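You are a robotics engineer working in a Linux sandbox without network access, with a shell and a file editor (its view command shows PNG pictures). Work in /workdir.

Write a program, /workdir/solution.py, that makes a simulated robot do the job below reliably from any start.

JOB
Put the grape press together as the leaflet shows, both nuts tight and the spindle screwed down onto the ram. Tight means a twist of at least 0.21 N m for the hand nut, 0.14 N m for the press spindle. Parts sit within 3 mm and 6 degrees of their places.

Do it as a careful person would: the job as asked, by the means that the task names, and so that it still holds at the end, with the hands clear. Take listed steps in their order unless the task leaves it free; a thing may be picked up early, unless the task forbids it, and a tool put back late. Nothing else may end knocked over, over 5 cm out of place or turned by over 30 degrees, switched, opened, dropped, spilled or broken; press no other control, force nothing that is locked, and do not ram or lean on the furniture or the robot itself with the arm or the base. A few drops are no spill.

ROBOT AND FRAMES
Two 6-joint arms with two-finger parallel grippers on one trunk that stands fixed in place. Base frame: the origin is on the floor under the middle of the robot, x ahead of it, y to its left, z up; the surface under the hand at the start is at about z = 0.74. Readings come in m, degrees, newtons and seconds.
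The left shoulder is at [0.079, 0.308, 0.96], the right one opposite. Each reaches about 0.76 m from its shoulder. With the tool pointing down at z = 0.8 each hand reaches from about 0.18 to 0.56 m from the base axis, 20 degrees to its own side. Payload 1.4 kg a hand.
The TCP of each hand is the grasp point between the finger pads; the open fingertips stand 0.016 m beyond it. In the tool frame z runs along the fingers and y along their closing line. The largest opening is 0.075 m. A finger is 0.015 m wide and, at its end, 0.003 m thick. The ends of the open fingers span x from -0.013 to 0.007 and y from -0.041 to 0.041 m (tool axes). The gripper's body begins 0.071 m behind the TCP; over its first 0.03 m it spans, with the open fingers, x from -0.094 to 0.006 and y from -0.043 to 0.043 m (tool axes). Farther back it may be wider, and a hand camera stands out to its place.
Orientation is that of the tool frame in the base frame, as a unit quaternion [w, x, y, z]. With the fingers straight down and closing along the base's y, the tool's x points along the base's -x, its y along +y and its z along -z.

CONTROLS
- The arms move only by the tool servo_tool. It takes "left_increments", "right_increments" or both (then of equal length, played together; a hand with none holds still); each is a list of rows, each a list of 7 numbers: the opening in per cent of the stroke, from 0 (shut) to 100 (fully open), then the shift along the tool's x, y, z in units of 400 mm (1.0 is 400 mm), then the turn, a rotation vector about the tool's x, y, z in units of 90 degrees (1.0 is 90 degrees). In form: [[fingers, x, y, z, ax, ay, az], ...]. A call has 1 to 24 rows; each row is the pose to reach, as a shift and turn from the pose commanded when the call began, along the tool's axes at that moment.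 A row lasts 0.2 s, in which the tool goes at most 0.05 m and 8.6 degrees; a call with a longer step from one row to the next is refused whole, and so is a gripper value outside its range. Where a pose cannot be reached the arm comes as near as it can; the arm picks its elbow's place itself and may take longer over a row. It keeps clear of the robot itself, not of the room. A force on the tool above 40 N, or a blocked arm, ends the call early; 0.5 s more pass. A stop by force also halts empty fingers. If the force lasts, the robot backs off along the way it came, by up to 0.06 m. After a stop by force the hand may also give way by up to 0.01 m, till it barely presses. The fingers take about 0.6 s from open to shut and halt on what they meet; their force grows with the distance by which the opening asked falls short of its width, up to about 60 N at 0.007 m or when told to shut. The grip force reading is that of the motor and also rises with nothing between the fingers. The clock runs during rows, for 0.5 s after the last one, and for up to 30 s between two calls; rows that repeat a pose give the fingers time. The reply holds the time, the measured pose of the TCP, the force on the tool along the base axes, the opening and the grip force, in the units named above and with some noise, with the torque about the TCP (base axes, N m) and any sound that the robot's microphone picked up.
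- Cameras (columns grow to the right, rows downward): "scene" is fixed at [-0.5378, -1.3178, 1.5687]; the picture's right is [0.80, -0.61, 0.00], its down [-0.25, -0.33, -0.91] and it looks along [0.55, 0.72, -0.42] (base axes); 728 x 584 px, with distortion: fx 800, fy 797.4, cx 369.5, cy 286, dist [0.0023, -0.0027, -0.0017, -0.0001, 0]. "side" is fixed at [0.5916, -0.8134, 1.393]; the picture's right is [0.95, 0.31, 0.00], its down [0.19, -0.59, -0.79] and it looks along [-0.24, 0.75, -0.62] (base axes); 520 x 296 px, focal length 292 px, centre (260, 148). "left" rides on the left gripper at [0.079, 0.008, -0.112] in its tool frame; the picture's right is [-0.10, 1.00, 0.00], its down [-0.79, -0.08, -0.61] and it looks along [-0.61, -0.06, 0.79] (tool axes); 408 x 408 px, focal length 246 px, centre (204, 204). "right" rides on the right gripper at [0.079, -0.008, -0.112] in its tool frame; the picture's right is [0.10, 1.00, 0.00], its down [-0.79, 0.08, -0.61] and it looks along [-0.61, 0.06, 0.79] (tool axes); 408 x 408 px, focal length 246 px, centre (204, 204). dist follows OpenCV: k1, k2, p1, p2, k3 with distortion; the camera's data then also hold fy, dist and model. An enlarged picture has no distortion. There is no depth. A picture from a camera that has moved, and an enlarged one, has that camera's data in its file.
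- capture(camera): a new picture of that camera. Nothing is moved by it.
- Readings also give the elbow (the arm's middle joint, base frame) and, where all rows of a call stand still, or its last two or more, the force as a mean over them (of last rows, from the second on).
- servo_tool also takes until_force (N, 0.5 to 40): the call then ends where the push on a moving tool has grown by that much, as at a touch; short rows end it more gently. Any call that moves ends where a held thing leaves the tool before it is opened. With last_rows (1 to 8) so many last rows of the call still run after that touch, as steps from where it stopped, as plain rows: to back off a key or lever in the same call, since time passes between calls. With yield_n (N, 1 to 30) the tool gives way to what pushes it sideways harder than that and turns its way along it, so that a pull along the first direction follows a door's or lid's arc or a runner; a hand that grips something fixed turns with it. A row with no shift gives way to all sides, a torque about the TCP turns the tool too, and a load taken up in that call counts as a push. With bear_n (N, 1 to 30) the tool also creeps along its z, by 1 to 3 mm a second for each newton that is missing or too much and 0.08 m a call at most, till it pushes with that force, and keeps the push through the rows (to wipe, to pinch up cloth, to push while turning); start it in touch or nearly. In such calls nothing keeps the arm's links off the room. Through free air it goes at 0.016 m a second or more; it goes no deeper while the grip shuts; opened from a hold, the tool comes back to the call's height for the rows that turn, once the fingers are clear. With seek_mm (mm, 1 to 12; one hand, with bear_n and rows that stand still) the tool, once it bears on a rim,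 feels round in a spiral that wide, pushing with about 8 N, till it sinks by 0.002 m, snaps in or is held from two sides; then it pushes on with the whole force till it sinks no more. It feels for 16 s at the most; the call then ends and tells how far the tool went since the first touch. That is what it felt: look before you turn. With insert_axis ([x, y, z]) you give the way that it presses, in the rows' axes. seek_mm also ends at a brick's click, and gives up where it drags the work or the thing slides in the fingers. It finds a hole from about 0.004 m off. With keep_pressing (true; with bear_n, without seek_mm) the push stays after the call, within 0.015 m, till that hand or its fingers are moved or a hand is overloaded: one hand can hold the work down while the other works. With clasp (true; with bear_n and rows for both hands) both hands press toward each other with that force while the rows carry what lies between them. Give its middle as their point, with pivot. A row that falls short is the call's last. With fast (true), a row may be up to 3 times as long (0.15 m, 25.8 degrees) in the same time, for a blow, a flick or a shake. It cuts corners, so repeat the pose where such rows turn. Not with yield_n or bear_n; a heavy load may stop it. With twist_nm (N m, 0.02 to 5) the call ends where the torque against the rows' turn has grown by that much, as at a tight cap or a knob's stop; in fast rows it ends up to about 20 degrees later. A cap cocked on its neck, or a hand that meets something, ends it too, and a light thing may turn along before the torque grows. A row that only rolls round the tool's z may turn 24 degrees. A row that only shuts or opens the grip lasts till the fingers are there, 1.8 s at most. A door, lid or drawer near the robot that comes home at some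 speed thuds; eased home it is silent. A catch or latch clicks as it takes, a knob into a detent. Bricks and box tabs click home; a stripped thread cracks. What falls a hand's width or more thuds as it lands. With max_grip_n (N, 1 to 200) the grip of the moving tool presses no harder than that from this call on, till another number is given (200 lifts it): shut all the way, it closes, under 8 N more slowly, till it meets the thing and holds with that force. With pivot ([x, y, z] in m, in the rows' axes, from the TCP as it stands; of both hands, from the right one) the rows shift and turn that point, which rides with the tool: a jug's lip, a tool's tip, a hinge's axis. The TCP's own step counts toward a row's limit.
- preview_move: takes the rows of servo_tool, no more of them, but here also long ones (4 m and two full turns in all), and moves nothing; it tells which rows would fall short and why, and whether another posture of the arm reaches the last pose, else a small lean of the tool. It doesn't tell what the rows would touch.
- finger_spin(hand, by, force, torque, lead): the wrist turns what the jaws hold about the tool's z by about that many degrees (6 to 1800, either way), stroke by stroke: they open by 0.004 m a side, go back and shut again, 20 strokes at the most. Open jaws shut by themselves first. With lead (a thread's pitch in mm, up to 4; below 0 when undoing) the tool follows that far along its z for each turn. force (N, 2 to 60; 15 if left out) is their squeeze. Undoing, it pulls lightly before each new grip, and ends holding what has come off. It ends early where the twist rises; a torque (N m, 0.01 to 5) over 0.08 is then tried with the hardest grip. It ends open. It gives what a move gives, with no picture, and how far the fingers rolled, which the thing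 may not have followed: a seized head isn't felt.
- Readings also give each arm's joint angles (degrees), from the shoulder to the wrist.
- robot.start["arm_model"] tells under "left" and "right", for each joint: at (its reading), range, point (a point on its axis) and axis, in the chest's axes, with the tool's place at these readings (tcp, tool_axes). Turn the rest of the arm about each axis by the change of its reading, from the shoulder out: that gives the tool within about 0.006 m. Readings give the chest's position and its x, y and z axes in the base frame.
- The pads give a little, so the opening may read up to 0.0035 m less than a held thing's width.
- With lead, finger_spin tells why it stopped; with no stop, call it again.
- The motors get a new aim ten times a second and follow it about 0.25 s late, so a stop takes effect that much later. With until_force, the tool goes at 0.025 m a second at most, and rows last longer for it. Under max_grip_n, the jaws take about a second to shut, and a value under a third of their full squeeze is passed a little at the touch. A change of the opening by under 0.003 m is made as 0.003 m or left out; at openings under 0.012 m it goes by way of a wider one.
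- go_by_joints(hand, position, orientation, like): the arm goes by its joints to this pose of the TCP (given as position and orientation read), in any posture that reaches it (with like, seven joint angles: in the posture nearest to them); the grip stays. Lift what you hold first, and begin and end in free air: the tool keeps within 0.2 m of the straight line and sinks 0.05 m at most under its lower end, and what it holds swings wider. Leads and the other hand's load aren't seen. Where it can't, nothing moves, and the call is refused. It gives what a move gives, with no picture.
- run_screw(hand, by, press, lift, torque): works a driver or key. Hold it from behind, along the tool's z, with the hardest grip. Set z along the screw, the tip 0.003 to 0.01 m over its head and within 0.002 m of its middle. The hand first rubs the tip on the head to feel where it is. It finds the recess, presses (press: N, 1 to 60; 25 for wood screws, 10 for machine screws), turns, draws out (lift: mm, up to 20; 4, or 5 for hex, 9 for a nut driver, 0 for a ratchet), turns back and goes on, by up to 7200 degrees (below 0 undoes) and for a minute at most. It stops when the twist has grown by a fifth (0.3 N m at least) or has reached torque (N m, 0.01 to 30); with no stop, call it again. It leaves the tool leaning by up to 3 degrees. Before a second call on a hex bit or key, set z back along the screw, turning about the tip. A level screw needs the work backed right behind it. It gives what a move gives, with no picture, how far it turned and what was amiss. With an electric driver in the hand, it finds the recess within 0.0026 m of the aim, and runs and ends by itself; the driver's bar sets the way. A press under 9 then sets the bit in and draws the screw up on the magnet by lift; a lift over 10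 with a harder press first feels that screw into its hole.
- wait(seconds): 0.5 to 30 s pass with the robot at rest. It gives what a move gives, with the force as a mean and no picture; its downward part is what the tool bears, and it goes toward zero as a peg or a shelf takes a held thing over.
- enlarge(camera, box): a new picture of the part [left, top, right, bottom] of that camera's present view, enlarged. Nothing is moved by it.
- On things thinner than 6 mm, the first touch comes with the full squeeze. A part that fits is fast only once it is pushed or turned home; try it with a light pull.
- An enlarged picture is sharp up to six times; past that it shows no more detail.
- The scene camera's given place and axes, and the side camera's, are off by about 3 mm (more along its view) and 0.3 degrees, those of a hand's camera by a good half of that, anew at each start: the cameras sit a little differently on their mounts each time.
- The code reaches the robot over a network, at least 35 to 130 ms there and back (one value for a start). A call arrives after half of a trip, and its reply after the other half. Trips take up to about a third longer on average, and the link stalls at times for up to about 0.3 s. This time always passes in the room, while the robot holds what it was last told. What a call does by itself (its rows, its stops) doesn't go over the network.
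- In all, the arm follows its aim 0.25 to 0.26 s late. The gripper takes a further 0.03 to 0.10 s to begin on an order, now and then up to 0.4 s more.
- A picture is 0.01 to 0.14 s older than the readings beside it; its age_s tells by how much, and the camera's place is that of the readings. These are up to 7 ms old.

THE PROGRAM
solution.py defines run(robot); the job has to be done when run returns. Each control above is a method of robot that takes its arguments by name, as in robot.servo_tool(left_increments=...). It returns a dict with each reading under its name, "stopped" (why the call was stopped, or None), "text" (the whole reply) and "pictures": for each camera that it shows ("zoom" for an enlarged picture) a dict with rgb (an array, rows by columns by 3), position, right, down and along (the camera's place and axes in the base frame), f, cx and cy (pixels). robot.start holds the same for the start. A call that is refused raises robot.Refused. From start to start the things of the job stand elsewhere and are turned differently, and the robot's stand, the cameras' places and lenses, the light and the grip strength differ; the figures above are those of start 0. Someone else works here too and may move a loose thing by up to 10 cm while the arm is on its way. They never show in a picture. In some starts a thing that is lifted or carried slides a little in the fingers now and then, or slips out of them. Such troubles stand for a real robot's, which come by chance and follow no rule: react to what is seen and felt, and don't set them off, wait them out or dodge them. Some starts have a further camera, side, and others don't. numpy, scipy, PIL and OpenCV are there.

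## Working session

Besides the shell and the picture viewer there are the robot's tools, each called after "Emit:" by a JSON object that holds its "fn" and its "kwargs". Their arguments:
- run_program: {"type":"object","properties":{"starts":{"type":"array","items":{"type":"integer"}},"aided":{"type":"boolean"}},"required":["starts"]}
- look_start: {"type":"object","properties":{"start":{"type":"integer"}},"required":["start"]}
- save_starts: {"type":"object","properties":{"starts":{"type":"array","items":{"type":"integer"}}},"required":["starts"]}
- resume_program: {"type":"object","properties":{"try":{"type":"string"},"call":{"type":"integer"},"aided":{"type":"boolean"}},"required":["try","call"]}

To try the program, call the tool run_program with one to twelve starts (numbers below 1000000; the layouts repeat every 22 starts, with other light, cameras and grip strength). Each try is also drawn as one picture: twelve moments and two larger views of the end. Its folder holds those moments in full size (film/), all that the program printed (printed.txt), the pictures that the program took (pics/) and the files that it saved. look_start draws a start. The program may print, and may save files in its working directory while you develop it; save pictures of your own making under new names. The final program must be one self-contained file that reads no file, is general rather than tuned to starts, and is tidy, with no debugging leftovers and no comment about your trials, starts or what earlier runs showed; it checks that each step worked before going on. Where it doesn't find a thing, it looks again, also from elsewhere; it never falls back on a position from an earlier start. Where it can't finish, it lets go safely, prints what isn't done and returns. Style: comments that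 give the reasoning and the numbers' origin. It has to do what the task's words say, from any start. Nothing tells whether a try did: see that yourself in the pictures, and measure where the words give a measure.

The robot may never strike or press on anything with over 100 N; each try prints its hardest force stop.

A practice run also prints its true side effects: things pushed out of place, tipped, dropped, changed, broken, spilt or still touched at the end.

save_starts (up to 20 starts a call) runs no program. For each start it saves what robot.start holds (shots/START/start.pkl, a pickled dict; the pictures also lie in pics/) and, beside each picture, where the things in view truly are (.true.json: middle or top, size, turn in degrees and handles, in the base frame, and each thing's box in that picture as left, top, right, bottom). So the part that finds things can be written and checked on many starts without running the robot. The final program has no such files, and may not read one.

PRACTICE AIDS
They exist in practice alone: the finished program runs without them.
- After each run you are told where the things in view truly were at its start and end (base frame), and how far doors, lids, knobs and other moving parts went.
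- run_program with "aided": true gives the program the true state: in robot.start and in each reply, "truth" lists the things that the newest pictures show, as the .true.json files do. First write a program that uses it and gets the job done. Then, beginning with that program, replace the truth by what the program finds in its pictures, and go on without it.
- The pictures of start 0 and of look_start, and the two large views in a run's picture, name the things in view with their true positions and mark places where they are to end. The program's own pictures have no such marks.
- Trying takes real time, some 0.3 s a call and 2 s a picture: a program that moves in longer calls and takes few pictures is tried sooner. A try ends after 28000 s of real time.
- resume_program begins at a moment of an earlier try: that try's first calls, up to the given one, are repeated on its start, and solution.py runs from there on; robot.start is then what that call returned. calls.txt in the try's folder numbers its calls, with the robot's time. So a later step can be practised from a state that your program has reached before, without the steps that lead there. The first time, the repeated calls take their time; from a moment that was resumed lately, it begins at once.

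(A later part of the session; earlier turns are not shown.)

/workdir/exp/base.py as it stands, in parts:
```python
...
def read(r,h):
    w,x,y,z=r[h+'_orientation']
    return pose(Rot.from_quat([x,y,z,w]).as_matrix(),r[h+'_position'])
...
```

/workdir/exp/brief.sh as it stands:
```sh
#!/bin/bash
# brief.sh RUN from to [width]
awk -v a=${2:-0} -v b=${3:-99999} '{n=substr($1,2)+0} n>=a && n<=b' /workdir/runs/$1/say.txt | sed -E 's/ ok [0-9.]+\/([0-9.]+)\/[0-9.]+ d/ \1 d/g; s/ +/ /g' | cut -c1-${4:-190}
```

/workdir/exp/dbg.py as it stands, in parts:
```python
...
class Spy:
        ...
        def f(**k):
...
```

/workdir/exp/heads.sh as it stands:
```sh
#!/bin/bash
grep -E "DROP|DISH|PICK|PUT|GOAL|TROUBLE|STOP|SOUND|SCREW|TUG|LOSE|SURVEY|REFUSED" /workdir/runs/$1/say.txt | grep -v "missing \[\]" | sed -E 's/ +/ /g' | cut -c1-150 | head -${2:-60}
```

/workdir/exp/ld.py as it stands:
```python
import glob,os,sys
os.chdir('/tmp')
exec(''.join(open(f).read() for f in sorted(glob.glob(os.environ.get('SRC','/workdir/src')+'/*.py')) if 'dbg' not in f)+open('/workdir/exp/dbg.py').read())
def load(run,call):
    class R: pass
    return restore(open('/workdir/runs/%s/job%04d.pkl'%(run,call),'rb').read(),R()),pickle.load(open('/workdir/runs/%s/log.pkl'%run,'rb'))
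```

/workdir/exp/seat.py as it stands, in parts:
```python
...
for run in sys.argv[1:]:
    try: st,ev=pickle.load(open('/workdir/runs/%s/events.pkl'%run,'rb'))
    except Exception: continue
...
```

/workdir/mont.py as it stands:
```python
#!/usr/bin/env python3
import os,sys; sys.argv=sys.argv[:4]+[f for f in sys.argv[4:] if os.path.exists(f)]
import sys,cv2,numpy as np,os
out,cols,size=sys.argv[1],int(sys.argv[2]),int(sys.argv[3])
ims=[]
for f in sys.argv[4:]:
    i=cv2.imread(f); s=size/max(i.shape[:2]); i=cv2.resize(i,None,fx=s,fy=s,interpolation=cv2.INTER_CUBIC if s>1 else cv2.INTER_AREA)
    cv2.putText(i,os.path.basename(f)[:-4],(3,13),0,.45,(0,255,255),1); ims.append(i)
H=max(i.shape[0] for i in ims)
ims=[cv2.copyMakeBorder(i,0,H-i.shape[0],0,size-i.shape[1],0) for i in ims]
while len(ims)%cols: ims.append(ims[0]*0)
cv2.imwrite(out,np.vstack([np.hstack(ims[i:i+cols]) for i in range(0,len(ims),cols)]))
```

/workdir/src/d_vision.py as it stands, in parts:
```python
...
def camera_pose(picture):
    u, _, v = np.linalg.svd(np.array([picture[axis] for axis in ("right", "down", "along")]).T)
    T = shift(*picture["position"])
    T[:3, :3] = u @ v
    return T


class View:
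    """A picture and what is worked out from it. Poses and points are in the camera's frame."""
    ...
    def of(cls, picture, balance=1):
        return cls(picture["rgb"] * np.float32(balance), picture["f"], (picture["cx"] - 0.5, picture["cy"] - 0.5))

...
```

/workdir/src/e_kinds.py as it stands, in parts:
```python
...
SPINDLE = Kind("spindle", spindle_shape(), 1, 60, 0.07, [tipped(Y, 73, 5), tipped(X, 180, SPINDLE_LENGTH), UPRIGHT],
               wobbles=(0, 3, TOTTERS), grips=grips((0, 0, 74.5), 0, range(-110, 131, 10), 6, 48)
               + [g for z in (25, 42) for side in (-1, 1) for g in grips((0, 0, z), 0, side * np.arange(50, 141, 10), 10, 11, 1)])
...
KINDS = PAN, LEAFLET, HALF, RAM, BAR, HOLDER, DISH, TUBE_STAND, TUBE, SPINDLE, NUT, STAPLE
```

Emit:
{"fn": "run_program", "kwargs": {"starts": [0,1,6,7,12,13,36,27], "aided": true}}

```text
start 0: the program ran to its end; ended at 2387 s after 1716 calls; force stops 0; side effects: none; picture: runs/036_start0/film.png
truly, at the start (base frame, m): press pan middle [0.465, 0.045, 0.825], turned -95.0 degrees; strainer dish middle [0.306, 0.262, 0.748], turned 113.0 degrees; basket half middle [0.606, 0.268, 0.782], turned 91.0 degrees; basket half middle [0.525, 0.382, 0.782], turned -82.0 degrees; brass staple middle [0.595, -0.315, 0.759], turned 69.0 degrees; spacer tube middle [0.31, 0.405, 0.812], turned -91.0 degrees; brass staple middle [0.5, -0.406, 0.759], turned -59.0 degrees; spacer tube middle [0.38, 0.404, 0.812], turned -91.0 degrees; press ram middle [0.425, -0.258, 0.79], turned -30.0 degrees; crossbar middle [0.26, -0.173, 0.751], turned 88.0 degrees; hand nut middle [0.432, -0.363, 0.749], turned -130.0 degrees; hand nut middle [0.32, -0.278, 0.749], turned -118.0 degrees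; press spindle middle [0.426, -0.438, 0.757], turned 75.0 degrees; spacer holder middle [0.345, 0.405, 0.765], turned -91.0 degrees; press parts holder middle [0.545, -0.22, 0.76], turned -90.0 degrees
truly, at the end (base frame, m): press pan middle [0.465, 0.045, 0.825], turned -95.0 degrees; strainer dish middle [0.477, 0.043, 0.761], turned -77.0 degrees; basket half middle [0.482, 0.076, 0.795], turned 86.0 degrees; basket half middle [0.476, 0.012, 0.795], turned -94.0 degrees; brass staple middle [0.403, 0.049, 0.828], turned 84.0 degrees; spacer tube middle [0.471, -0.055, 0.809], turned -160.0 degrees; brass staple middle [0.554, 0.039, 0.828], turned -95.0 degrees; spacer tube middle [0.488, 0.143, 0.809], turned -125.0 degrees; press ram middle [0.479, 0.043, 0.806], turned 11.0 degrees; crossbar middle [0.479, 0.043, 0.877], turned 86.0 degrees; hand nut middle [0.471, -0.056, 0.897], turned -123.0 degrees; hand nut middle [0.487, 0.143, 0.897], turned -101.0 degrees; press spindle middle [0.479, 0.043, 0.897], turned 16.0 degrees; spacer holder middle [0.345, 0.405, 0.765], turned -91.0 degrees
T495 the crossbar isn't seen where it should be
T695 the crossbar doesn't go down into its place
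T1045 the crossbar doesn't go down into its place
The press is put together, with the nuts and the spindle tight.
262 MB calls 1716 real 2652 cpu 313 sim 2387

start 1: the program ran to its end; ended at 1870 s after 1121 calls; force stops 0; side effects: none; picture: runs/036_start1/film.png
truly, at the start (base frame, m): press pan middle [0.413, 0.193, 0.825], turned -80.0 degrees; strainer dish middle [0.3, 0.421, 0.748], turned -88.0 degrees; basket half middle [0.476, 0.407, 0.782], turned 89.0 degrees; basket half middle [0.525, 0.531, 0.782], turned -124.0 degrees; brass staple middle [0.418, -0.121, 0.759], turned 179.0 degrees; spacer tube middle [0.286, 0.615, 0.812], turned -112.0 degrees; brass staple middle [0.232, -0.048, 0.759], turned -56.0 degrees; spacer tube middle [0.351, 0.589, 0.812], turned -112.0 degrees; press ram middle [0.363, -0.043, 0.79], turned 86.0 degrees; crossbar middle [0.418, -0.293, 0.751], turned 107.0 degrees; hand nut middle [0.62, -0.066, 0.749], turned 60.0 degrees; hand nut middle [0.655, 0.079, 0.749], turned -88.0 degrees; press spindle middle [0.559, -0.228, 0.757], turned 77.0 degrees; spacer holder middle [0.319, 0.602, 0.765], turned -112.0 degrees; press parts holder middle [0.545, -0.07, 0.76], turned -90.0 degrees
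truly, at the end (base frame, m): press pan middle [0.413, 0.193, 0.825], turned -80.0 degrees; strainer dish middle [0.427, 0.195, 0.761], turned 89.0 degrees; basket half middle [0.42, 0.226, 0.795], turned 101.0 degrees; basket half middle [0.432, 0.163, 0.795], turned -79.0 degrees; brass staple middle [0.351, 0.179, 0.828], turned 100.0 degrees; spacer tube middle [0.444, 0.097, 0.809], turned -148.0 degrees; brass staple middle [0.5, 0.209, 0.828], turned 99.0 degrees; spacer tube middle [0.41, 0.293, 0.809], turned -148.0 degrees; press ram middle [0.429, 0.195, 0.806], turned 111.0 degrees; crossbar middle [0.425, 0.196, 0.877], turned -80.0 degrees; hand nut middle [0.444, 0.097, 0.897], turned 102.0 degrees; hand nut middle [0.409, 0.294, 0.897], turned -82.0 degrees; press spindle middle [0.425, 0.196, 0.897], turned 115.0 degrees; spacer holder middle [0.319, 0.602, 0.765], turned -112.0 degrees
T55 the strainer dish isn't seen where it should be
T116 the left arm was stopped: stopped in row 6 (left hand): the held thing left the tool; the commanded pose is now the measured one
T950 the spindle isn't seen where it should be
The press is put together, with the nuts and the spindle tight.
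316 MB calls 1121 real 2118 cpu 310 sim 1870

start 6: the program ran to its end; ended at 4910 s after 2097 calls; force stops 0; side effects: none; picture: runs/036_start6/film.png
truly, at the start (base frame, m): press pan middle [0.479, 0.235, 0.825], turned -86.0 degrees; strainer dish middle [0.307, 0.454, 0.748], turned 169.0 degrees; basket half middle [0.566, 0.623, 0.782], turned 127.0 degrees; basket half middle [0.547, 0.455, 0.782], turned 85.0 degrees; brass staple middle [0.373, -0.256, 0.759], turned -19.0 degrees; spacer tube middle [0.289, 0.565, 0.812], turned -88.0 degrees; brass staple middle [0.498, -0.237, 0.759], turned -116.0 degrees; spacer tube middle [0.359, 0.568, 0.812], turned -88.0 degrees; press ram middle [0.382, -0.017, 0.79], turned 81.0 degrees; crossbar middle [0.269, -0.09, 0.751], turned -86.0 degrees; hand nut middle [0.435, -0.155, 0.749], turned -55.0 degrees; hand nut middle [0.495, 0.023, 0.749], turned 30.0 degrees; press spindle middle [0.575, -0.209, 0.781], turned -126.0 degrees; spacer holder middle [0.324, 0.567, 0.765], turned -88.0 degrees
truly, at the end (base frame, m): press pan middle [0.478, 0.235, 0.825], turned -86.0 degrees; strainer dish middle [0.492, 0.236, 0.761], turned 42.0 degrees; basket half middle [0.489, 0.269, 0.795], turned 92.0 degrees; basket half middle [0.491, 0.204, 0.795], turned -88.0 degrees; brass staple middle [0.565, 0.24, 0.828], turned -92.0 degrees; spacer tube middle [0.5, 0.137, 0.809], turned -114.0 degrees; brass staple middle [0.414, 0.236, 0.828], turned -91.0 degrees; spacer tube middle [0.485, 0.335, 0.809], turned -129.0 degrees; press ram middle [0.491, 0.237, 0.806], turned 40.0 degrees; crossbar middle [0.492, 0.237, 0.877], turned 94.0 degrees; hand nut middle [0.485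, 0.336, 0.897], turned -35.0 degrees; hand nut middle [0.5, 0.137, 0.897], turned 3.0 degrees; press spindle middle [0.492, 0.238, 0.897], turned -65.0 degrees; spacer holder middle [0.324, 0.567, 0.765], turned -88.0 degrees
T132 the left arm was stopped: stopped in row 19 (left hand): the held thing left the tool; the commanded pose is now the measured one
T222 the left arm was stopped: stopped in row 9 (left hand): the held thing left the tool; the commanded pose is now the measured one
DROP 659 crossbar
T661 dropped
T1142 the spindle isn't seen where it should be
T1189 the spindle isn't seen where it should be
T1268 the spindle isn't seen where it should be
T1314 the spindle isn't seen where it should be
T1370 the spindle isn't seen where it should be
T1420 the spindle isn't seen where it should be
T1523 the spindle isn't seen where it should be
T1648 the spindle isn't seen where it should be
T1778 the spindle isn't seen where it should be
T1804 the right arm was stopped: stopped in row 7 (right hand): the held thing left the tool; the commanded pose is now the measured one
T1863 the spindle isn't seen where it should be
T1989 the spindle isn't seen where it should be
T2079 the spindle isn't seen where it should be
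T2095 the spindle isn't seen where it should be
Not done: basket half, basket half, spindle; the spindle isn't seen where it should be.
363 MB calls 2097 real 6880 cpu 3145 sim 4910

start 7: the program ran to its end; ended at 2129 s after 1277 calls; force stops 0; side effects: none; picture: runs/036_start7/film.png
truly, at the start (base frame, m): press pan middle [0.341, 0.064, 0.825], turned 9.0 degrees; strainer dish middle [0.274, 0.295, 0.748], turned -171.0 degrees; basket half middle [0.46, 0.282, 0.782], turned -112.0 degrees; basket half middle [0.274, 0.531, 0.782], turned -91.0 degrees; brass staple middle [0.537, -0.021, 0.759], turned 38.0 degrees; spacer tube middle [0.255, 0.416, 0.812], turned -97.0 degrees; brass staple middle [0.409, -0.343, 0.759], turned 150.0 degrees; spacer tube middle [0.324, 0.407, 0.812], turned -97.0 degrees; press ram middle [0.387, -0.181, 0.79], turned 106.0 degrees; crossbar middle [0.251, -0.251, 0.751], turned -71.0 degrees; hand nut middle [0.352, -0.391, 0.749], turned 44.0 degrees; hand nut middle [0.395, -0.464, 0.749], turned 103.0 degrees; press spindle middle [0.56, -0.283, 0.757], turned -130.0 degrees; spacer holder middle [0.289, 0.412, 0.765], turned -97.0 degrees; press parts holder middle [0.495, -0.22, 0.76], turned -90.0 degrees
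truly, at the end (base frame, m): press pan middle [0.341, 0.065, 0.825], turned 9.0 degrees; strainer dish middle [0.339, 0.08, 0.761], turned -147.0 degrees; basket half middle [0.307, 0.077, 0.795], turned -172.0 degrees; basket half middle [0.372, 0.085, 0.795], turned 8.0 degrees; brass staple middle [0.351, 0.007, 0.828], turned 4.0 degrees; spacer tube middle [0.24, 0.064, 0.809], turned -166.0 degrees; brass staple middle [0.329, 0.158, 0.828], turned -176.0 degrees; spacer tube middle [0.438, 0.094, 0.809], turned -166.0 degrees; press ram middle [0.339, 0.079, 0.806], turned 157.0 degrees; crossbar middle [0.339, 0.078, 0.877], turned 9.0 degrees; hand nut middle [0.438, 0.093, 0.897], turned -59.0 degrees; hand nut middle [0.24, 0.063, 0.897], turned -70.0 degrees; press spindle middle [0.339, 0.078, 0.897], turned 158.0 degrees; spacer holder middle [0.289, 0.412, 0.765], turned -97.0 degrees
T230 the right arm was stopped: stopped in row 6 (right hand): the held thing left the tool; the commanded pose is now the measured one
T686 the nut isn't seen where it should be
T1121 the right arm was stopped: stopped in row 6 (right hand): the held thing left the tool; the commanded pose is now the measured one
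The press is put together, with the nuts and the spindle tight.
290 MB calls 1277 real 2299 cpu 367 sim 2129

start 12: the program ran to its end; ended at 3760 s after 1864 calls; force stops 0; side effects: none; picture: runs/036_start12/film.png
truly, at the start (base frame, m): press pan middle [0.41, 0.132, 0.825], turned 8.0 degrees; strainer dish middle [0.228, 0.376, 0.748], turned -171.0 degrees; basket half middle [0.431, 0.327, 0.782], turned 73.0 degrees; basket half middle [0.466, 0.502, 0.782], turned -17.0 degrees; brass staple middle [0.306, -0.229, 0.759], turned 18.0 degrees; spacer tube middle [0.207, 0.546, 0.812], turned -70.0 degrees; brass staple middle [0.275, -0.199, 0.759], turned 179.0 degrees; spacer tube middle [0.273, 0.571, 0.812], turned -70.0 degrees; press ram middle [0.371, -0.342, 0.79], turned 178.0 degrees; crossbar middle [0.204, -0.187, 0.751], turned 98.0 degrees; hand nut middle [0.208, 0.123, 0.749], turned 71.0 degrees; hand nut middle [0.369, -0.169, 0.749], turned 158.0 degrees; press spindle middle [0.553, -0.106, 0.757], turned 112.0 degrees; press parts holder middle [0.445, -0.12, 0.76], turned -90.0 degrees; press leaflet middle [0.672, 0.204, 0.873], turned -86.0 degrees; spacer holder middle [0.24, 0.559, 0.765], turned -70.0 degrees
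truly, at the end (base frame, m): press pan middle [0.409, 0.133, 0.825], turned 7.0 degrees; strainer dish middle [0.408, 0.148, 0.761], turned 139.0 degrees; basket half middle [0.44, 0.151, 0.795], turned 7.0 degrees; basket half middle [0.376, 0.145, 0.795], turned -173.0 degrees; brass staple middle [0.398, 0.225, 0.828], turned 2.0 degrees; spacer tube middle [0.309, 0.134, 0.809], turned 120.0 degrees; brass staple middle [0.418, 0.073, 0.828], turned -180.0 degrees; spacer tube middle [0.506, 0.16, 0.809], turned 152.0 degrees; press ram middle [0.407, 0.146, 0.806], turned 66.0 degrees; crossbar middle [0.406, 0.146, 0.877], turned 8.0 degrees; hand nut middle [0.506, 0.159, 0.897], turned -38.0 degrees; hand nut middle [0.308, 0.134, 0.897], turned -100.0 degrees; press spindle middle [0.553, -0.106, 0.757], turned 112.0 degrees; spacer holder middle [0.24, 0.558, 0.765], turned -70.0 degrees
T100 the basket half isn't seen where it should be
T386 the ram doesn't go down into its place
DROP 482 spacer tube
T484 dropped
DROP 547 spacer tube
T549 dropped
T592 the spacer tube isn't seen where it should be
T642 no spacer tube can be brought to its place
T720 no spacer tube can be brought to its place
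T957 something holds the left arm up
DROP 1060 nut
T1062 dropped
DROP 1087 nut
T1089 dropped
T1414 the fingers didn't shut on the nut as they should
T1421 the nut isn't seen where it should be
T1472 the nut isn't seen where it should be
T1848 the spindle isn't seen where it should be
T1849 the right arm doesn't reach
T1850 the right arm doesn't reach
T1851 the right arm doesn't reach
T1852 the right arm doesn't reach
T1853 the right arm doesn't reach
T1854 the right arm doesn't reach
T1855 the right arm doesn't reach
T1856 the right arm doesn't reach
T1857 the right arm doesn't reach
T1858 the right arm doesn't reach
T1859 the right arm doesn't reach
T1860 the right arm doesn't reach
T1861 the right arm doesn't reach
Not done: spindle; the right arm doesn't reach.
480 MB calls 1864 real 4816 cpu 1761 sim 3760

start 13: the program ran to its end; ended at 5767 s after 2395 calls; force stops 0; side effects: bp nut0 on the floor; picture: runs/036_start13/film.png
truly, at the start (base frame, m): press pan middle [0.443, 0.024, 0.825], turned -172.0 degrees; strainer dish middle [0.321, 0.235, 0.748], turned 69.0 degrees; basket half middle [0.527, 0.27, 0.782], turned 81.0 degrees; basket half middle [0.56, 0.397, 0.782], turned -110.0 degrees; brass staple middle [0.254, -0.091, 0.759], turned 149.0 degrees; spacer tube middle [0.284, 0.4, 0.812], turned -115.0 degrees; brass staple middle [0.598, -0.144, 0.759], turned -42.0 degrees; spacer tube middle [0.347, 0.37, 0.812], turned -115.0 degrees; press ram middle [0.377, -0.29, 0.79], turned 1.0 degrees; crossbar middle [0.281, -0.336, 0.751], turned -96.0 degrees; hand nut middle [0.326, -0.154, 0.749], turned -137.0 degrees; hand nut middle [0.358, -0.472, 0.749], turned -141.0 degrees; press spindle middle [0.71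, -0.389, 0.757], turned -32.0 degrees; spacer holder middle [0.315, 0.385, 0.765], turned -115.0 degrees; press parts holder middle [0.545, -0.27, 0.76], turned -90.0 degrees
truly, at the end (base frame, m): press pan middle [0.443, 0.024, 0.825], turned -172.0 degrees; strainer dish middle [0.445, 0.01, 0.761], turned 152.0 degrees; basket half middle [0.476, 0.015, 0.795], turned 8.0 degrees; basket half middle [0.412, 0.007, 0.795], turned -173.0 degrees; brass staple middle [0.455, -0.065, 0.828], turned -176.0 degrees; spacer tube middle [0.544, 0.023, 0.809], turned -126.0 degrees; brass staple middle [0.435, 0.087, 0.828], turned 5.0 degrees; spacer tube middle [0.346, -0.003, 0.809], turned -167.0 degrees; press ram middle [0.446, 0.011, 0.806], turned 45.0 degrees; crossbar middle [0.446, 0.01, 0.877], turned -173.0 degrees; hand nut middle [-0.272, 0.816, 0.016], turned -77.0 degrees; hand nut middle [0.544, 0.024, 0.897], turned -86.0 degrees; press spindle middle [0.71, -0.389, 0.757], turned -32.0 degrees; spacer holder middle [0.315, 0.385, 0.765], turned -115.0 degrees
DROP 327 ram
T329 dropped
T339 no room for the hand at the nut
T344 something has been moved
T779 the right arm was stopped: stopped in row 16 (right hand): the held thing left the tool; the commanded pose is now the measured one
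T886 the nut isn't seen where it should be
T1056 no nut can be brought to its place
T1215 no nut can be brought to its place
T1359 no nut can be brought to its place
T1510 no nut can be brought to its place
T1631 the nut isn't seen where it should be
T1771 no room for the hand at the nut
T1778 the left arm was stopped: stopped (left hand): the arm was blocked (hand on the robot's body); the commanded pose is now the measured one
T1783 the nut isn't seen where it should be
T1953 no nut can be brought to its place
T2096 no nut can be brought to its place
T2251 no nut can be brought to its place
T2394 no nut can be brought to its place
Not done: nut, spindle; no nut can be brought to its place.
284 MB calls 2395 real 6776 cpu 2835 sim 5767

start 36: the program ran to its end; ended at 1885 s after 1176 calls; force stops 0; side effects: none; picture: runs/036_start36/film.png
truly, at the start (base frame, m): press pan middle [0.427, -0.103, 0.825], turned -1.0 degrees; strainer dish middle [0.37, 0.15, 0.748], turned 110.0 degrees; basket half middle [0.639, 0.151, 0.782], turned -177.0 degrees; basket half middle [0.659, 0.356, 0.782], turned -102.0 degrees; brass staple middle [0.461, -0.471, 0.759], turned -134.0 degrees; spacer tube middle [0.367, 0.306, 0.812], turned -114.0 degrees; brass staple middle [0.286, -0.24, 0.759], turned 161.0 degrees; spacer tube middle [0.431, 0.277, 0.812], turned -114.0 degrees; press ram middle [0.452, -0.3, 0.79], turned -175.0 degrees; crossbar middle [0.357, -0.376, 0.751], turned -92.0 degrees; hand nut middle [0.684, -0.344, 0.749], turned -8.0 degrees; hand nut middle [0.65, -0.534, 0.749], turned 92.0 degrees; press spindle middle [0.67, -0.06, 0.757], turned -16.0 degrees; spacer holder middle [0.399, 0.292, 0.765], turned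 -114.0 degrees; press parts holder middle [0.595, -0.32, 0.76], turned -90.0 degrees
truly, at the end (base frame, m): press pan middle [0.427, -0.103, 0.825], turned -1.0 degrees; strainer dish middle [0.427, -0.089, 0.761], turned -82.0 degrees; basket half middle [0.395, -0.087, 0.795], turned 179.0 degrees; basket half middle [0.459, -0.089, 0.795], turned -2.0 degrees; brass staple middle [0.429, -0.01, 0.828], turned -3.0 degrees; spacer tube middle [0.527, -0.09, 0.809], turned -146.0 degrees; brass staple middle [0.426, -0.164, 0.828], turned 177.0 degrees; spacer tube middle [0.327, -0.088, 0.809], turned -174.0 degrees; press ram middle [0.428, -0.09, 0.806], turned -176.0 degrees; crossbar middle [0.427, -0.089, 0.877], turned 179.0 degrees; hand nut middle [0.527, -0.09, 0.897], turned 25.0 degrees; hand nut middle [0.327, -0.087, 0.897], turned 108.0 degrees; press spindle middle [0.427, -0.089, 0.897], turned -62.0 degrees; spacer holder middle [0.399, 0.291, 0.765], turned -114.0 degrees
The press is put together, with the nuts and the spindle tight.
332 MB calls 1176 real 2059 cpu 214 sim 1885

start 27: the program ran to its end; ended at 1912 s after 1257 calls; force stops 0; side effects: none; picture: runs/036_start27/film.png
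truly, at the start (base frame, m): press pan middle [0.566, 0.147, 0.825], turned -91.0 degrees; strainer dish middle [0.498, 0.401, 0.748], turned -25.0 degrees; basket half middle [0.737, 0.273, 0.782], turned -1.0 degrees; basket half middle [0.618, 0.572, 0.782], turned -96.0 degrees; brass staple middle [0.402, -0.298, 0.759], turned 42.0 degrees; spacer tube middle [0.37, 0.558, 0.812], turned -89.0 degrees; brass staple middle [0.57, -0.302, 0.759], turned -80.0 degrees; spacer tube middle [0.44, 0.559, 0.812], turned -89.0 degrees; press ram middle [0.494, -0.094, 0.79], turned -48.0 degrees; crossbar middle [0.371, -0.046, 0.751], turned 89.0 degrees; hand nut middle [0.528, -0.203, 0.749], turned 28.0 degrees; hand nut middle [0.667, -0.299, 0.749], turned -72.0 degrees; press spindle middle [0.516, -0.399, 0.757], turned 33.0 degrees; spacer holder middle [0.405, 0.559, 0.765], turned -89.0 degrees
truly, at the end (base frame, m): press pan middle [0.543, 0.162, 0.825], turned -80.0 degrees; strainer dish middle [0.556, 0.164, 0.761], turned -108.0 degrees; basket half middle [0.551, 0.197, 0.795], turned 100.0 degrees; basket half middle [0.563, 0.133, 0.795], turned -80.0 degrees; brass staple middle [0.633, 0.177, 0.828], turned 102.0 degrees; spacer tube middle [0.573, 0.066, 0.809], turned -154.0 degrees; brass staple middle [0.482, 0.152, 0.828], turned -77.0 degrees; spacer tube middle [0.54, 0.262, 0.809], turned -123.0 degrees; press ram middle [0.556, 0.165, 0.806], turned -23.0 degrees; crossbar middle [0.558, 0.165, 0.877], turned 100.0 degrees; hand nut middle [0.54, 0.263, 0.897], turned 33.0 degrees; hand nut middle [0.574, 0.066, 0.897], turned -68.0 degrees; press spindle middle [0.558, 0.165, 0.897], turned -35.0 degrees; spacer holder middle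 [0.405, 0.559, 0.765], turned -89.0 degrees
T1079 the spindle isn't seen where it should be
The press is put together, with the nuts and the spindle tight.
256 MB calls 1257 real 2103 cpu 234 sim 1912
```

```bash
cd /workdir; python3 exp/seat.py $(ls runs | grep ^036); exp/heads.sh 036_start6 400 | awk '{n=substr($1,2)+0} n>1040' | cut -c1-120 | head -40
```

```text
036_start0 dish[1710] 0.9 -1.9 | half-[1710] -0.4 0.2 1.0 | half+[1710] -0.1 -0.2 1.0 | ram[1710] 0.8 0.1
036_start1 dish[1117] 0.5 0.1 | half+[1117] 0.8 -0.5 1.0 | half-[1117] 0.7 -1.4 1.0 | ram[1117] 0.8 2.1
036_start12 dish[1846] 0.8 1.0 | half+[1846] 1.0 0.1 0.0 | half-[1846] 0.7 1.9 0.0 | ram[1846] -0.4 -0.9
036_start13 dish[2391] -0.0 0.1 | half-[2391] 0.6 -0.5 0.0 | half+[2391] 1.1 -1.5 -1.0 | ram[2391] -1.2 -0.7
036_start27 dish[1252] 0.3 -0.9 | half+[1252] 0.0 0.7 0.0 | half-[1252] -1.1 -0.0 0.0 | ram[1252] -0.7 -0.7
036_start36 dish[1171] -0.2 -0.0 | half+[1171] -0.2 0.6 -1.0 | half-[1171] -0.3 1.4 0.0 | ram[1171] 0.8 -1.0
036_start6 dish[2093] -0.0 0.0 | half+[2093] -0.2 -3.2 -2.0 | half-[2093] -1.1 -0.7 -2.0 | ram[2093] -1.1 -0.9
036_start7 dish[1272] 0.4 1.1 | half+[1272] 1.7 0.9 -1.0 | half-[1272] 0.3 3.2 -1.0 | ram[1272] 0.2 0.1
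[1083] STOP stopped in row 24 (left hand): the held thing left the tool; the commanded pose is now the measured one
[1102] GOAL spindle
[1103] PICK right spindle at [ 569.7 -214.2 780.5] cost 0.7 t=1787
[1118] PUT right spindle crossbar [490.3 233.6 879.4] t=1806
[1142] LOSE spindle [491.2 233.8 924.5]
[1142] TROUBLE the spindle isn't seen where it should be
[1143] SURVEY missing ['spindle']
[1143] GOAL spindle
[1153] PICK left spindle at [492.3 232.6 894. ] cost 0.2 t=1867
[1167] PUT left spindle crossbar [490. 233.7 879.5] t=1902
[1189] LOSE spindle [490.5 232.9 920. ]
[1189] TROUBLE the spindle isn't seen where it should be
[1190] SURVEY missing ['spindle']
[1190] GOAL spindle
[1230] PICK left spindle at [482.7 225.5 901.3] cost 0.3 t=2109
[1245] PUT left spindle crossbar [490.2 234. 879.5] t=2127
[1268] LOSE spindle [490.4 234.3 921.8]
[1268] TROUBLE the spindle isn't seen where it should be
[1269] SURVEY missing ['spindle']
[1269] GOAL spindle
[1276] PICK left spindle at [492.9 232.9 894.2] cost 0.4 t=2166
[1289] PUT left spindle crossbar [490.2 234. 879.5] t=2200
[1314] LOSE spindle [490.1 233.9 920.4]
[1314] TROUBLE the spindle isn't seen where it should be
[1315] SURVEY missing ['spindle']
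[1315] GOAL spindle
[1323] PICK right spindle at [492.4 232.9 894.5] cost 0.8 t=2266
[1338] PUT right spindle crossbar [490.2 234.1 879.5] t=2289
[1370] LOSE spindle [490.5 234.2 923.4]
[1370] TROUBLE the spindle isn't seen where it should be
[1371] SURVEY missing ['spindle']
[1371] GOAL spindle
[1382] PICK right spindle at [492. 233. 894.8] cost 0.9 t=2370
[1399] PUT right spindle crossbar [488.2 230.7 879.6] t=2395
[1420] LOSE spindle [489.3 232.3 924.6]
[1420] TROUBLE the spindle isn't seen where it should be
[1421] SURVEY missing ['spindle']
[1421] GOAL spindle
[1464] PICK left spindle at [486.9 230.1 899.5] cost 0.5 t=2605
[1480] PUT left spindle crossbar [490.3 234.1 879.6] t=2625
```

```bash
cd /workdir; exp/brief.sh 036_start6 1095 1200 200 | grep -v -E "travel|settle" | head -50
```

```text
[1095] twist 45 False [-12. 15. 33.] (0.4 -0.9 0.9|-0.2 -0.1 2.6)
[1096] twist 45 False [-13. 24. 41.] (0.4 -0.7 0.8|-0.3 -0.1 2.9)
[1097] twist 45 False [-12. 15. 44.] (0.6 -0.9 0.8|-0.2 -0.1 3.2)
[1102] study pan 1.00 d1.5, nut 0.95 d0.1, z:pan 1.00 d0.1, z:nut 0.85 d0.1 miss(-0.4 0.5 0.2|-0.1 -0.1 0.0) err[-0.1 0.5 -0.9] t0
[1102] SURVEY missing []
[1102] SURVEY missing []
[1102] GOAL spindle
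[1102] SURVEY missing []
[1103] PICK right spindle at [ 569.7 -214.2 780.5] cost 0.7 t=1787
[1107] study spin 0.74 d0.8, z:spin 0.63 d0.6 tilt0
[1112] study spin 0.86 d0.5, z:spin 0.82 d0.3 tilt0
[1118] study spin 0.91 d0.6, z:spin 0.89 d0.1 tilt1
[1118] held (-1.1 -0.0 -0.3|0.3 -0.7 -0.8) open 49.0 tilt 70
[1118] PUT right spindle crossbar [490.3 233.6 879.4] t=1806
[1123] study cros 0.99 d6.5, spin 0.91 d0.0, z:cros 0.96 d0.2, z:spin 0.91 d0.0 miss(-1.2 4.4 30.7|0.3 0.3 -0.0) err[-4.6 -8.9 0.7] t0
[1128] study cros 1.00 d0.7, spin 0.93 d0.0, z:cros 0.97 d0.3, z:spin 0.89 d0.0 miss(0.6 1.0 17.9|-0.1 -0.1 -0.0) err[-3. -1.5 0.9] t1
[1131] creep [ 0. -0. 8.] 3 lag 1.2 (0.5 -0.3 1.2|0.1 -0.0 -0.3)
[1133] study cros 0.99 d0.4, spin 0.92 d0.0, z:cros 0.93 d0.3, z:spin 0.90 d0.0 miss(0.0 -0.5 12.1|0.2 -0.1 -0.0) err[-0.7 0.6 0.1] t1
[1137] creep [ 0. -0. 12.] 4 lag 4.9 (0.8 0.4 4.9|0.2 -0.2 0.2)
[1137] lower True (0.8 0.4 3.9|0.2 -0.2 0.2)
[1142] study cros 1.00 d0.9, spin GONE 0.93/0.68/0.19 d0.0, z:cros 0.99 d0.3, z:spin GONE 0.92/0.60/0.27 d0.0 miss(1.1 -0.5 4.0|-0.2 -0.3 -0.0) err[ 0.4 0.7 28. ] t0
[1142] LOSE spindle [491.2 233.8 924.5]
[1142] TROUBLE the spindle isn't seen where it should be
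[1143] SURVEY missing ['spindle']
[1143] GOAL spindle
[1149] fallen spindle 12s true (492, 237, 897, 0)
[1152] fallen spindle 13s (534, 231, 884, 45) (535, 231, 885, 47) (523, 216, 876, 33) true (492, 237, 897, 0)
[1153] confirm spindle True 0.83/0.89/0.99 z 0.92/0.96 e0.92 [495. 233. 892.] tilt 2 [ 3.2 -4.5 -5.2] 
[1153] SURVEY missing []
[1153] PICK left spindle at [492.3 232.6 894. ] cost 0.2 t=1867
[1156] study spin 0.95 d1.6, z:spin 0.93 d0.3 tilt0
[1159] study spin 0.94 d0.1, z:spin 0.93 d0.0 tilt0
[1167] study spin 0.95 d2.0, z:spin 0.93 d0.1 tilt1
[1167] held (0.9 -0.2 -1.1|-0.9 0.2 0.3) open 49.3 tilt 20
[1167] PUT left spindle crossbar [490. 233.7 879.5] t=1902
[1170] study cros 0.99 d0.0, spin 0.94 d0.1, z:cros 1.00 d0.1, z:spin 0.93 d0.1 miss(-0.9 2.8 31.4|0.9 -0.1 -0.0) err[ 0.2 -5.3 0.4] t2
[1173] study cros 0.98 d0.1, spin 0.94 d0.1, z:cros 0.99 d0.1, z:spin 0.91 d0.1 miss(-1.1 2.6 18.7|0.6 0.0 -0.0) err[ 0.3 -5.3 -0.3] t1
[1177] creep [ 0. -0. 8.] 3 lag -0.3 (0.1 -0.9 -0.3|0.2 0.1 -0.3)
[1179] study cros 0.98 d0.0, spin 0.93 d0.1, z:cros 0.99 d0.0, z:spin 0.90 d0.0 miss(-1.1 -0.2 10.6|0.1 -0.0 -0.0) err[ 2.1 -1.1 -0.4] t1
[1184] creep [ 0. -0. 12.] 4 lag 0.5 (0.5 -0.5 0.5|0.0 -0.1 0.2)
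[1184] lower True (0.5 -0.5 -0.5|0.0 -0.1 0.2)
[1189] study cros 0.95 d0.0, spin GONE 0.96/0.52/0.76 d0.0, z:cros 0.88 d0.0, z:spin GONE 0.96/0.40/0.74 d0.0 miss(-0.4 -0.7 -0.5|-0.1 -0.1 -0.0) err[ 0.5 0.5 23.5] t0
[1189] LOSE spindle [490.5 232.9 920. ]
[1189] TROUBLE the spindle isn't seen where it should be
[1190] SURVEY missing ['spindle']
[1190] GOAL spindle
[1193] fallen spindle 10s true (492, 237, 897, 0)
[1196] fallen spindle 11s (525, 222, 871, 23) (525, 227, 872, 20) (523, 233, 873, 22) true (492, 237, 897, 0)
[1197] confirm spindle False 1.00/0.80/0.99 z 0.66/0.99 e0.56 [518. 232. 898.] tilt 41 [26.1 -5.4 1.1] 
[1200] fallen spindle 10s (692, 163, 769, 55) (687, 107, 763, 56) (698, 165, 769, 53) true (492, 237, 897, 0)
```

```bash
cd /workdir; cat > exp/tru.py <<'E'
# tru.py RUN name from to : changes in the true state of things
import sys,pickle,numpy as np
st,ev=pickle.load(open('/workdir/runs/%s/events.pkl'%sys.argv[1],'rb')); last=None
for e in ev:
    if int(sys.argv[3])<=e['call']<=int(sys.argv[4]):
        c=[(*np.round(np.array(t['centre'])*1000).astype(int).tolist(),int(t['yaw']),t['tilt']) for t in e['truth'] if sys.argv[2] in t['name']]
        if c and (last is None or len(c)!=len(last) or np.abs(np.subtract(c,last))[:,[0,1,2,4]].max()>(int(sys.argv[5]) if len(sys.argv)>5 else 4)): print('[%d]'%e['call'],*c,end=' '); last=c
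print()
E
python3 exp/tru.py 036_start6 crossbar 600 1200; exp/heads.sh 036_start6 400 | awk '{n=substr($1,2)+0} n>630 && n<800' | cut -c1-120; exp/brief.sh 036_start6 659 680 200 | grep -E "confirm|fallen"
```

```text
[603] (269, -90, 751, -86, 0) [655] (263, -83, 771, -86, 2) [664] (312, 136, 751, -60, 180) [688] (312, 136, 773, -60, 179) [694] (489, 234, 942, 94, 179) [699] (491, 236, 931, 94, 179) [704] (492, 236, 926, 94, 179) [718] (492, 237, 877, 94, 180) 
[640] GOAL crossbar
[640] PICK left crossbar at [263.4 -93.6 751.1] cost 0.2 t=862
[657] PUT left crossbar pan [489.7 232.9 865.4] t=882
[659] DROP crossbar [480.6 166.2 952.5] of 463.0 396.0
[661] TROUBLE dropped
[663] LOSE crossbar [481. 164.9 961.4]
[663] SURVEY missing ['crossbar']
[663] GOAL crossbar
[678] PICK left crossbar at [308.5 133. 752.2] cost 0.0 t=981
[690] PUT left crossbar pan [489.6 232.9 865.4] t=997
[720] GOAL nut
[720] PICK left nut at [490.9 19.5 748.8] cost 0.2 t=1033
[736] PUT left nut pan [497. 133.2 895.2] t=1055
[762] SCREW left nut lean 20 [ 45. -90.] t=1080
[666] fallen crossbar 40s (457, 305, 847, 98) (457, 300, 852, 82) (457, 305, 850, 85) true (312, 136, 751, 180)
[667] confirm crossbar False 1.00/0.81/0.85 z 0.53/0.82 e0.32 [456. 165. 848.] tilt 90 [144.3 28.5 96.8] 
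[668] confirm crossbar False 1.00/0.84/0.61 z 0.54/0.60 e0.37 [512. 157. 831.] tilt 135 [200.1 21. 79.6] 
[669] confirm crossbar False 1.00/0.76/0.74 z 0.54/0.77 e0.50 [459. 306. 845.] tilt 98 [146.8 169.6 93.9] 
[670] confirm crossbar False 0.55/0.71/0.64 z 0.51/0.65 e0.46 [502. 323. 825.] tilt 131 [190.1 187.2 73.6] 
[675] fallen crossbar 37s (385, 218, 828, 51) true (312, 136, 751, 180)
[676] confirm crossbar True 1.00/0.98/1.00 z 1.00/1.00 e1.00 [309. 133. 752.] tilt 0 [-3.5 -2.8 0.8] 
```

```bash
cd /workdir; cat > exp/pic.py <<'E'
# pic.py RUN call... : the files of the pictures taken at or just before these calls
import sys,pickle,glob
D='/workdir/runs/'+sys.argv[1]; st,ev=pickle.load(open(D+'/events.pkl','rb'))
F=[f for f in sorted(glob.glob(D+'/pics/*.png'),key=lambda f:int(f.split('/')[-1].split('_')[0])) if '/000_' not in f]
P=[p for e in ev for p in e['pics']]
for c in map(int,sys.argv[2:]): print(F[max((p for p in P if p[3]<=c),key=lambda p:p[3])[0]])
E
exp/brief.sh 036_start6 640 720 100 | grep study | cut -c1-60 | tr '\n' ' '; python3 mont.py mine/m.png 3 440 $(python3 exp/pic.py 036_start6 645 649 676 681 685 1133)
```

```text
[644] study cros 1.00 d3.4, z:cros 1.00 d0.6 tilt0 [649] study cros 1.00 d0.8, z:cros 1.00 d0.3 tilt0 [657] study cros 1.00 d0.6, z:cros 1.00 d0.2 tilt2 [682] study cros 1.00 d1.0, z:cros 1.00 d0.2 tilt180 [685] study cros 1.00 d0.2, z:cros 1.00 d0.1 tilt180 [690] study cros 0.98 d0.1, z:cros 0.97 d0.3 tilt179 [696] study pan 0.86 d0.7, cros 0.99 d0.1, z:pan 0.89 d0.3,  [701] study pan 0.89 d0.9, cros 0.98 d0.1, z:pan 0.89 d0.2,  [706] study pan 0.87 d0.3, cros 0.99 d0.0, z:pan 0.90 d0.1,  [720] study pan 0.89 d0.7, cros 0.99 d1.4, z:pan 0.91 d0.3,  
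```

View /workdir/mine/m.png

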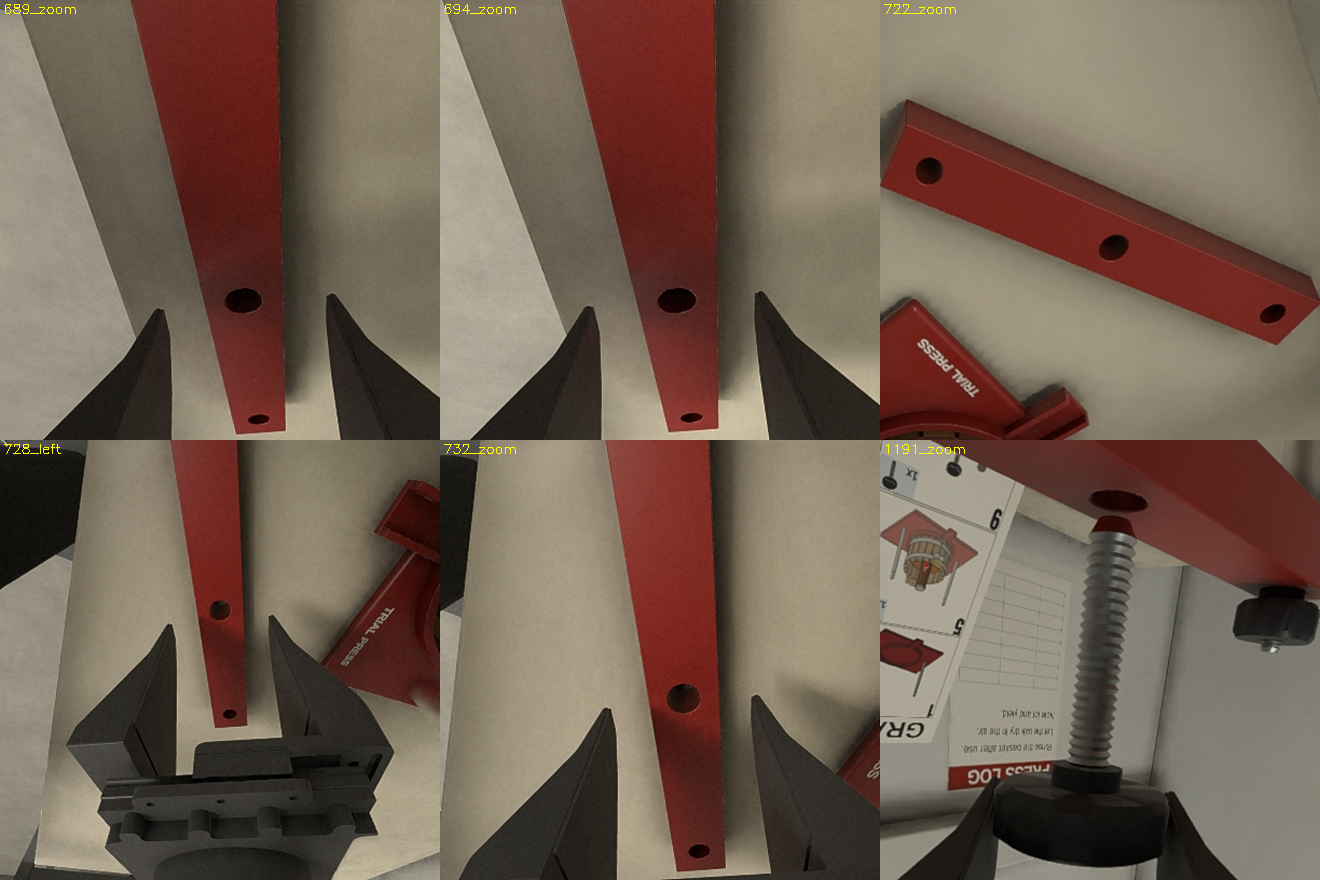

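```bash
cd /workdir; cat > /tmp/hole.py <<'E'
exec(open('/workdir/exp/ld.py').read())
tiles=[]
def crops(run,lo,hi,n):
    D='/workdir/runs/'+run; st,ev=pickle.load(open(D+'/events.pkl','rb'))
    F=[f for f in sorted(glob.glob(D+'/pics/*.png'),key=lambda f:int(f.split('/')[-1].split('_')[0])) if '/000_' not in f]; out=[]
    for e in ev:
        if lo<=e['call']<=hi and e['name'] in('study','glance') and KINDS[e['thing'][0]] is SPINDLE and e['thing'][2] and e['place']:
            p=e['pics'][-1]; im=cv2.imread(F[p[0]]); v=View.of(dict(p[1],rgb=im)); C=camera_pose(p[1])
            out.append(im)
    return out[-n:]
A=crops('036_start6',1100,1135,2)+crops('036_start6',1165,1180,1)+crops('036_start36',900,1300,2)+crops('036_start1',900,1300,1)
cv2.imwrite('/workdir/mine/m.png',np.vstack([np.hstack(A[:3]),np.hstack(A[3:6])]))
E
python3 /tmp/hole.py
```

```text
(no output)
```

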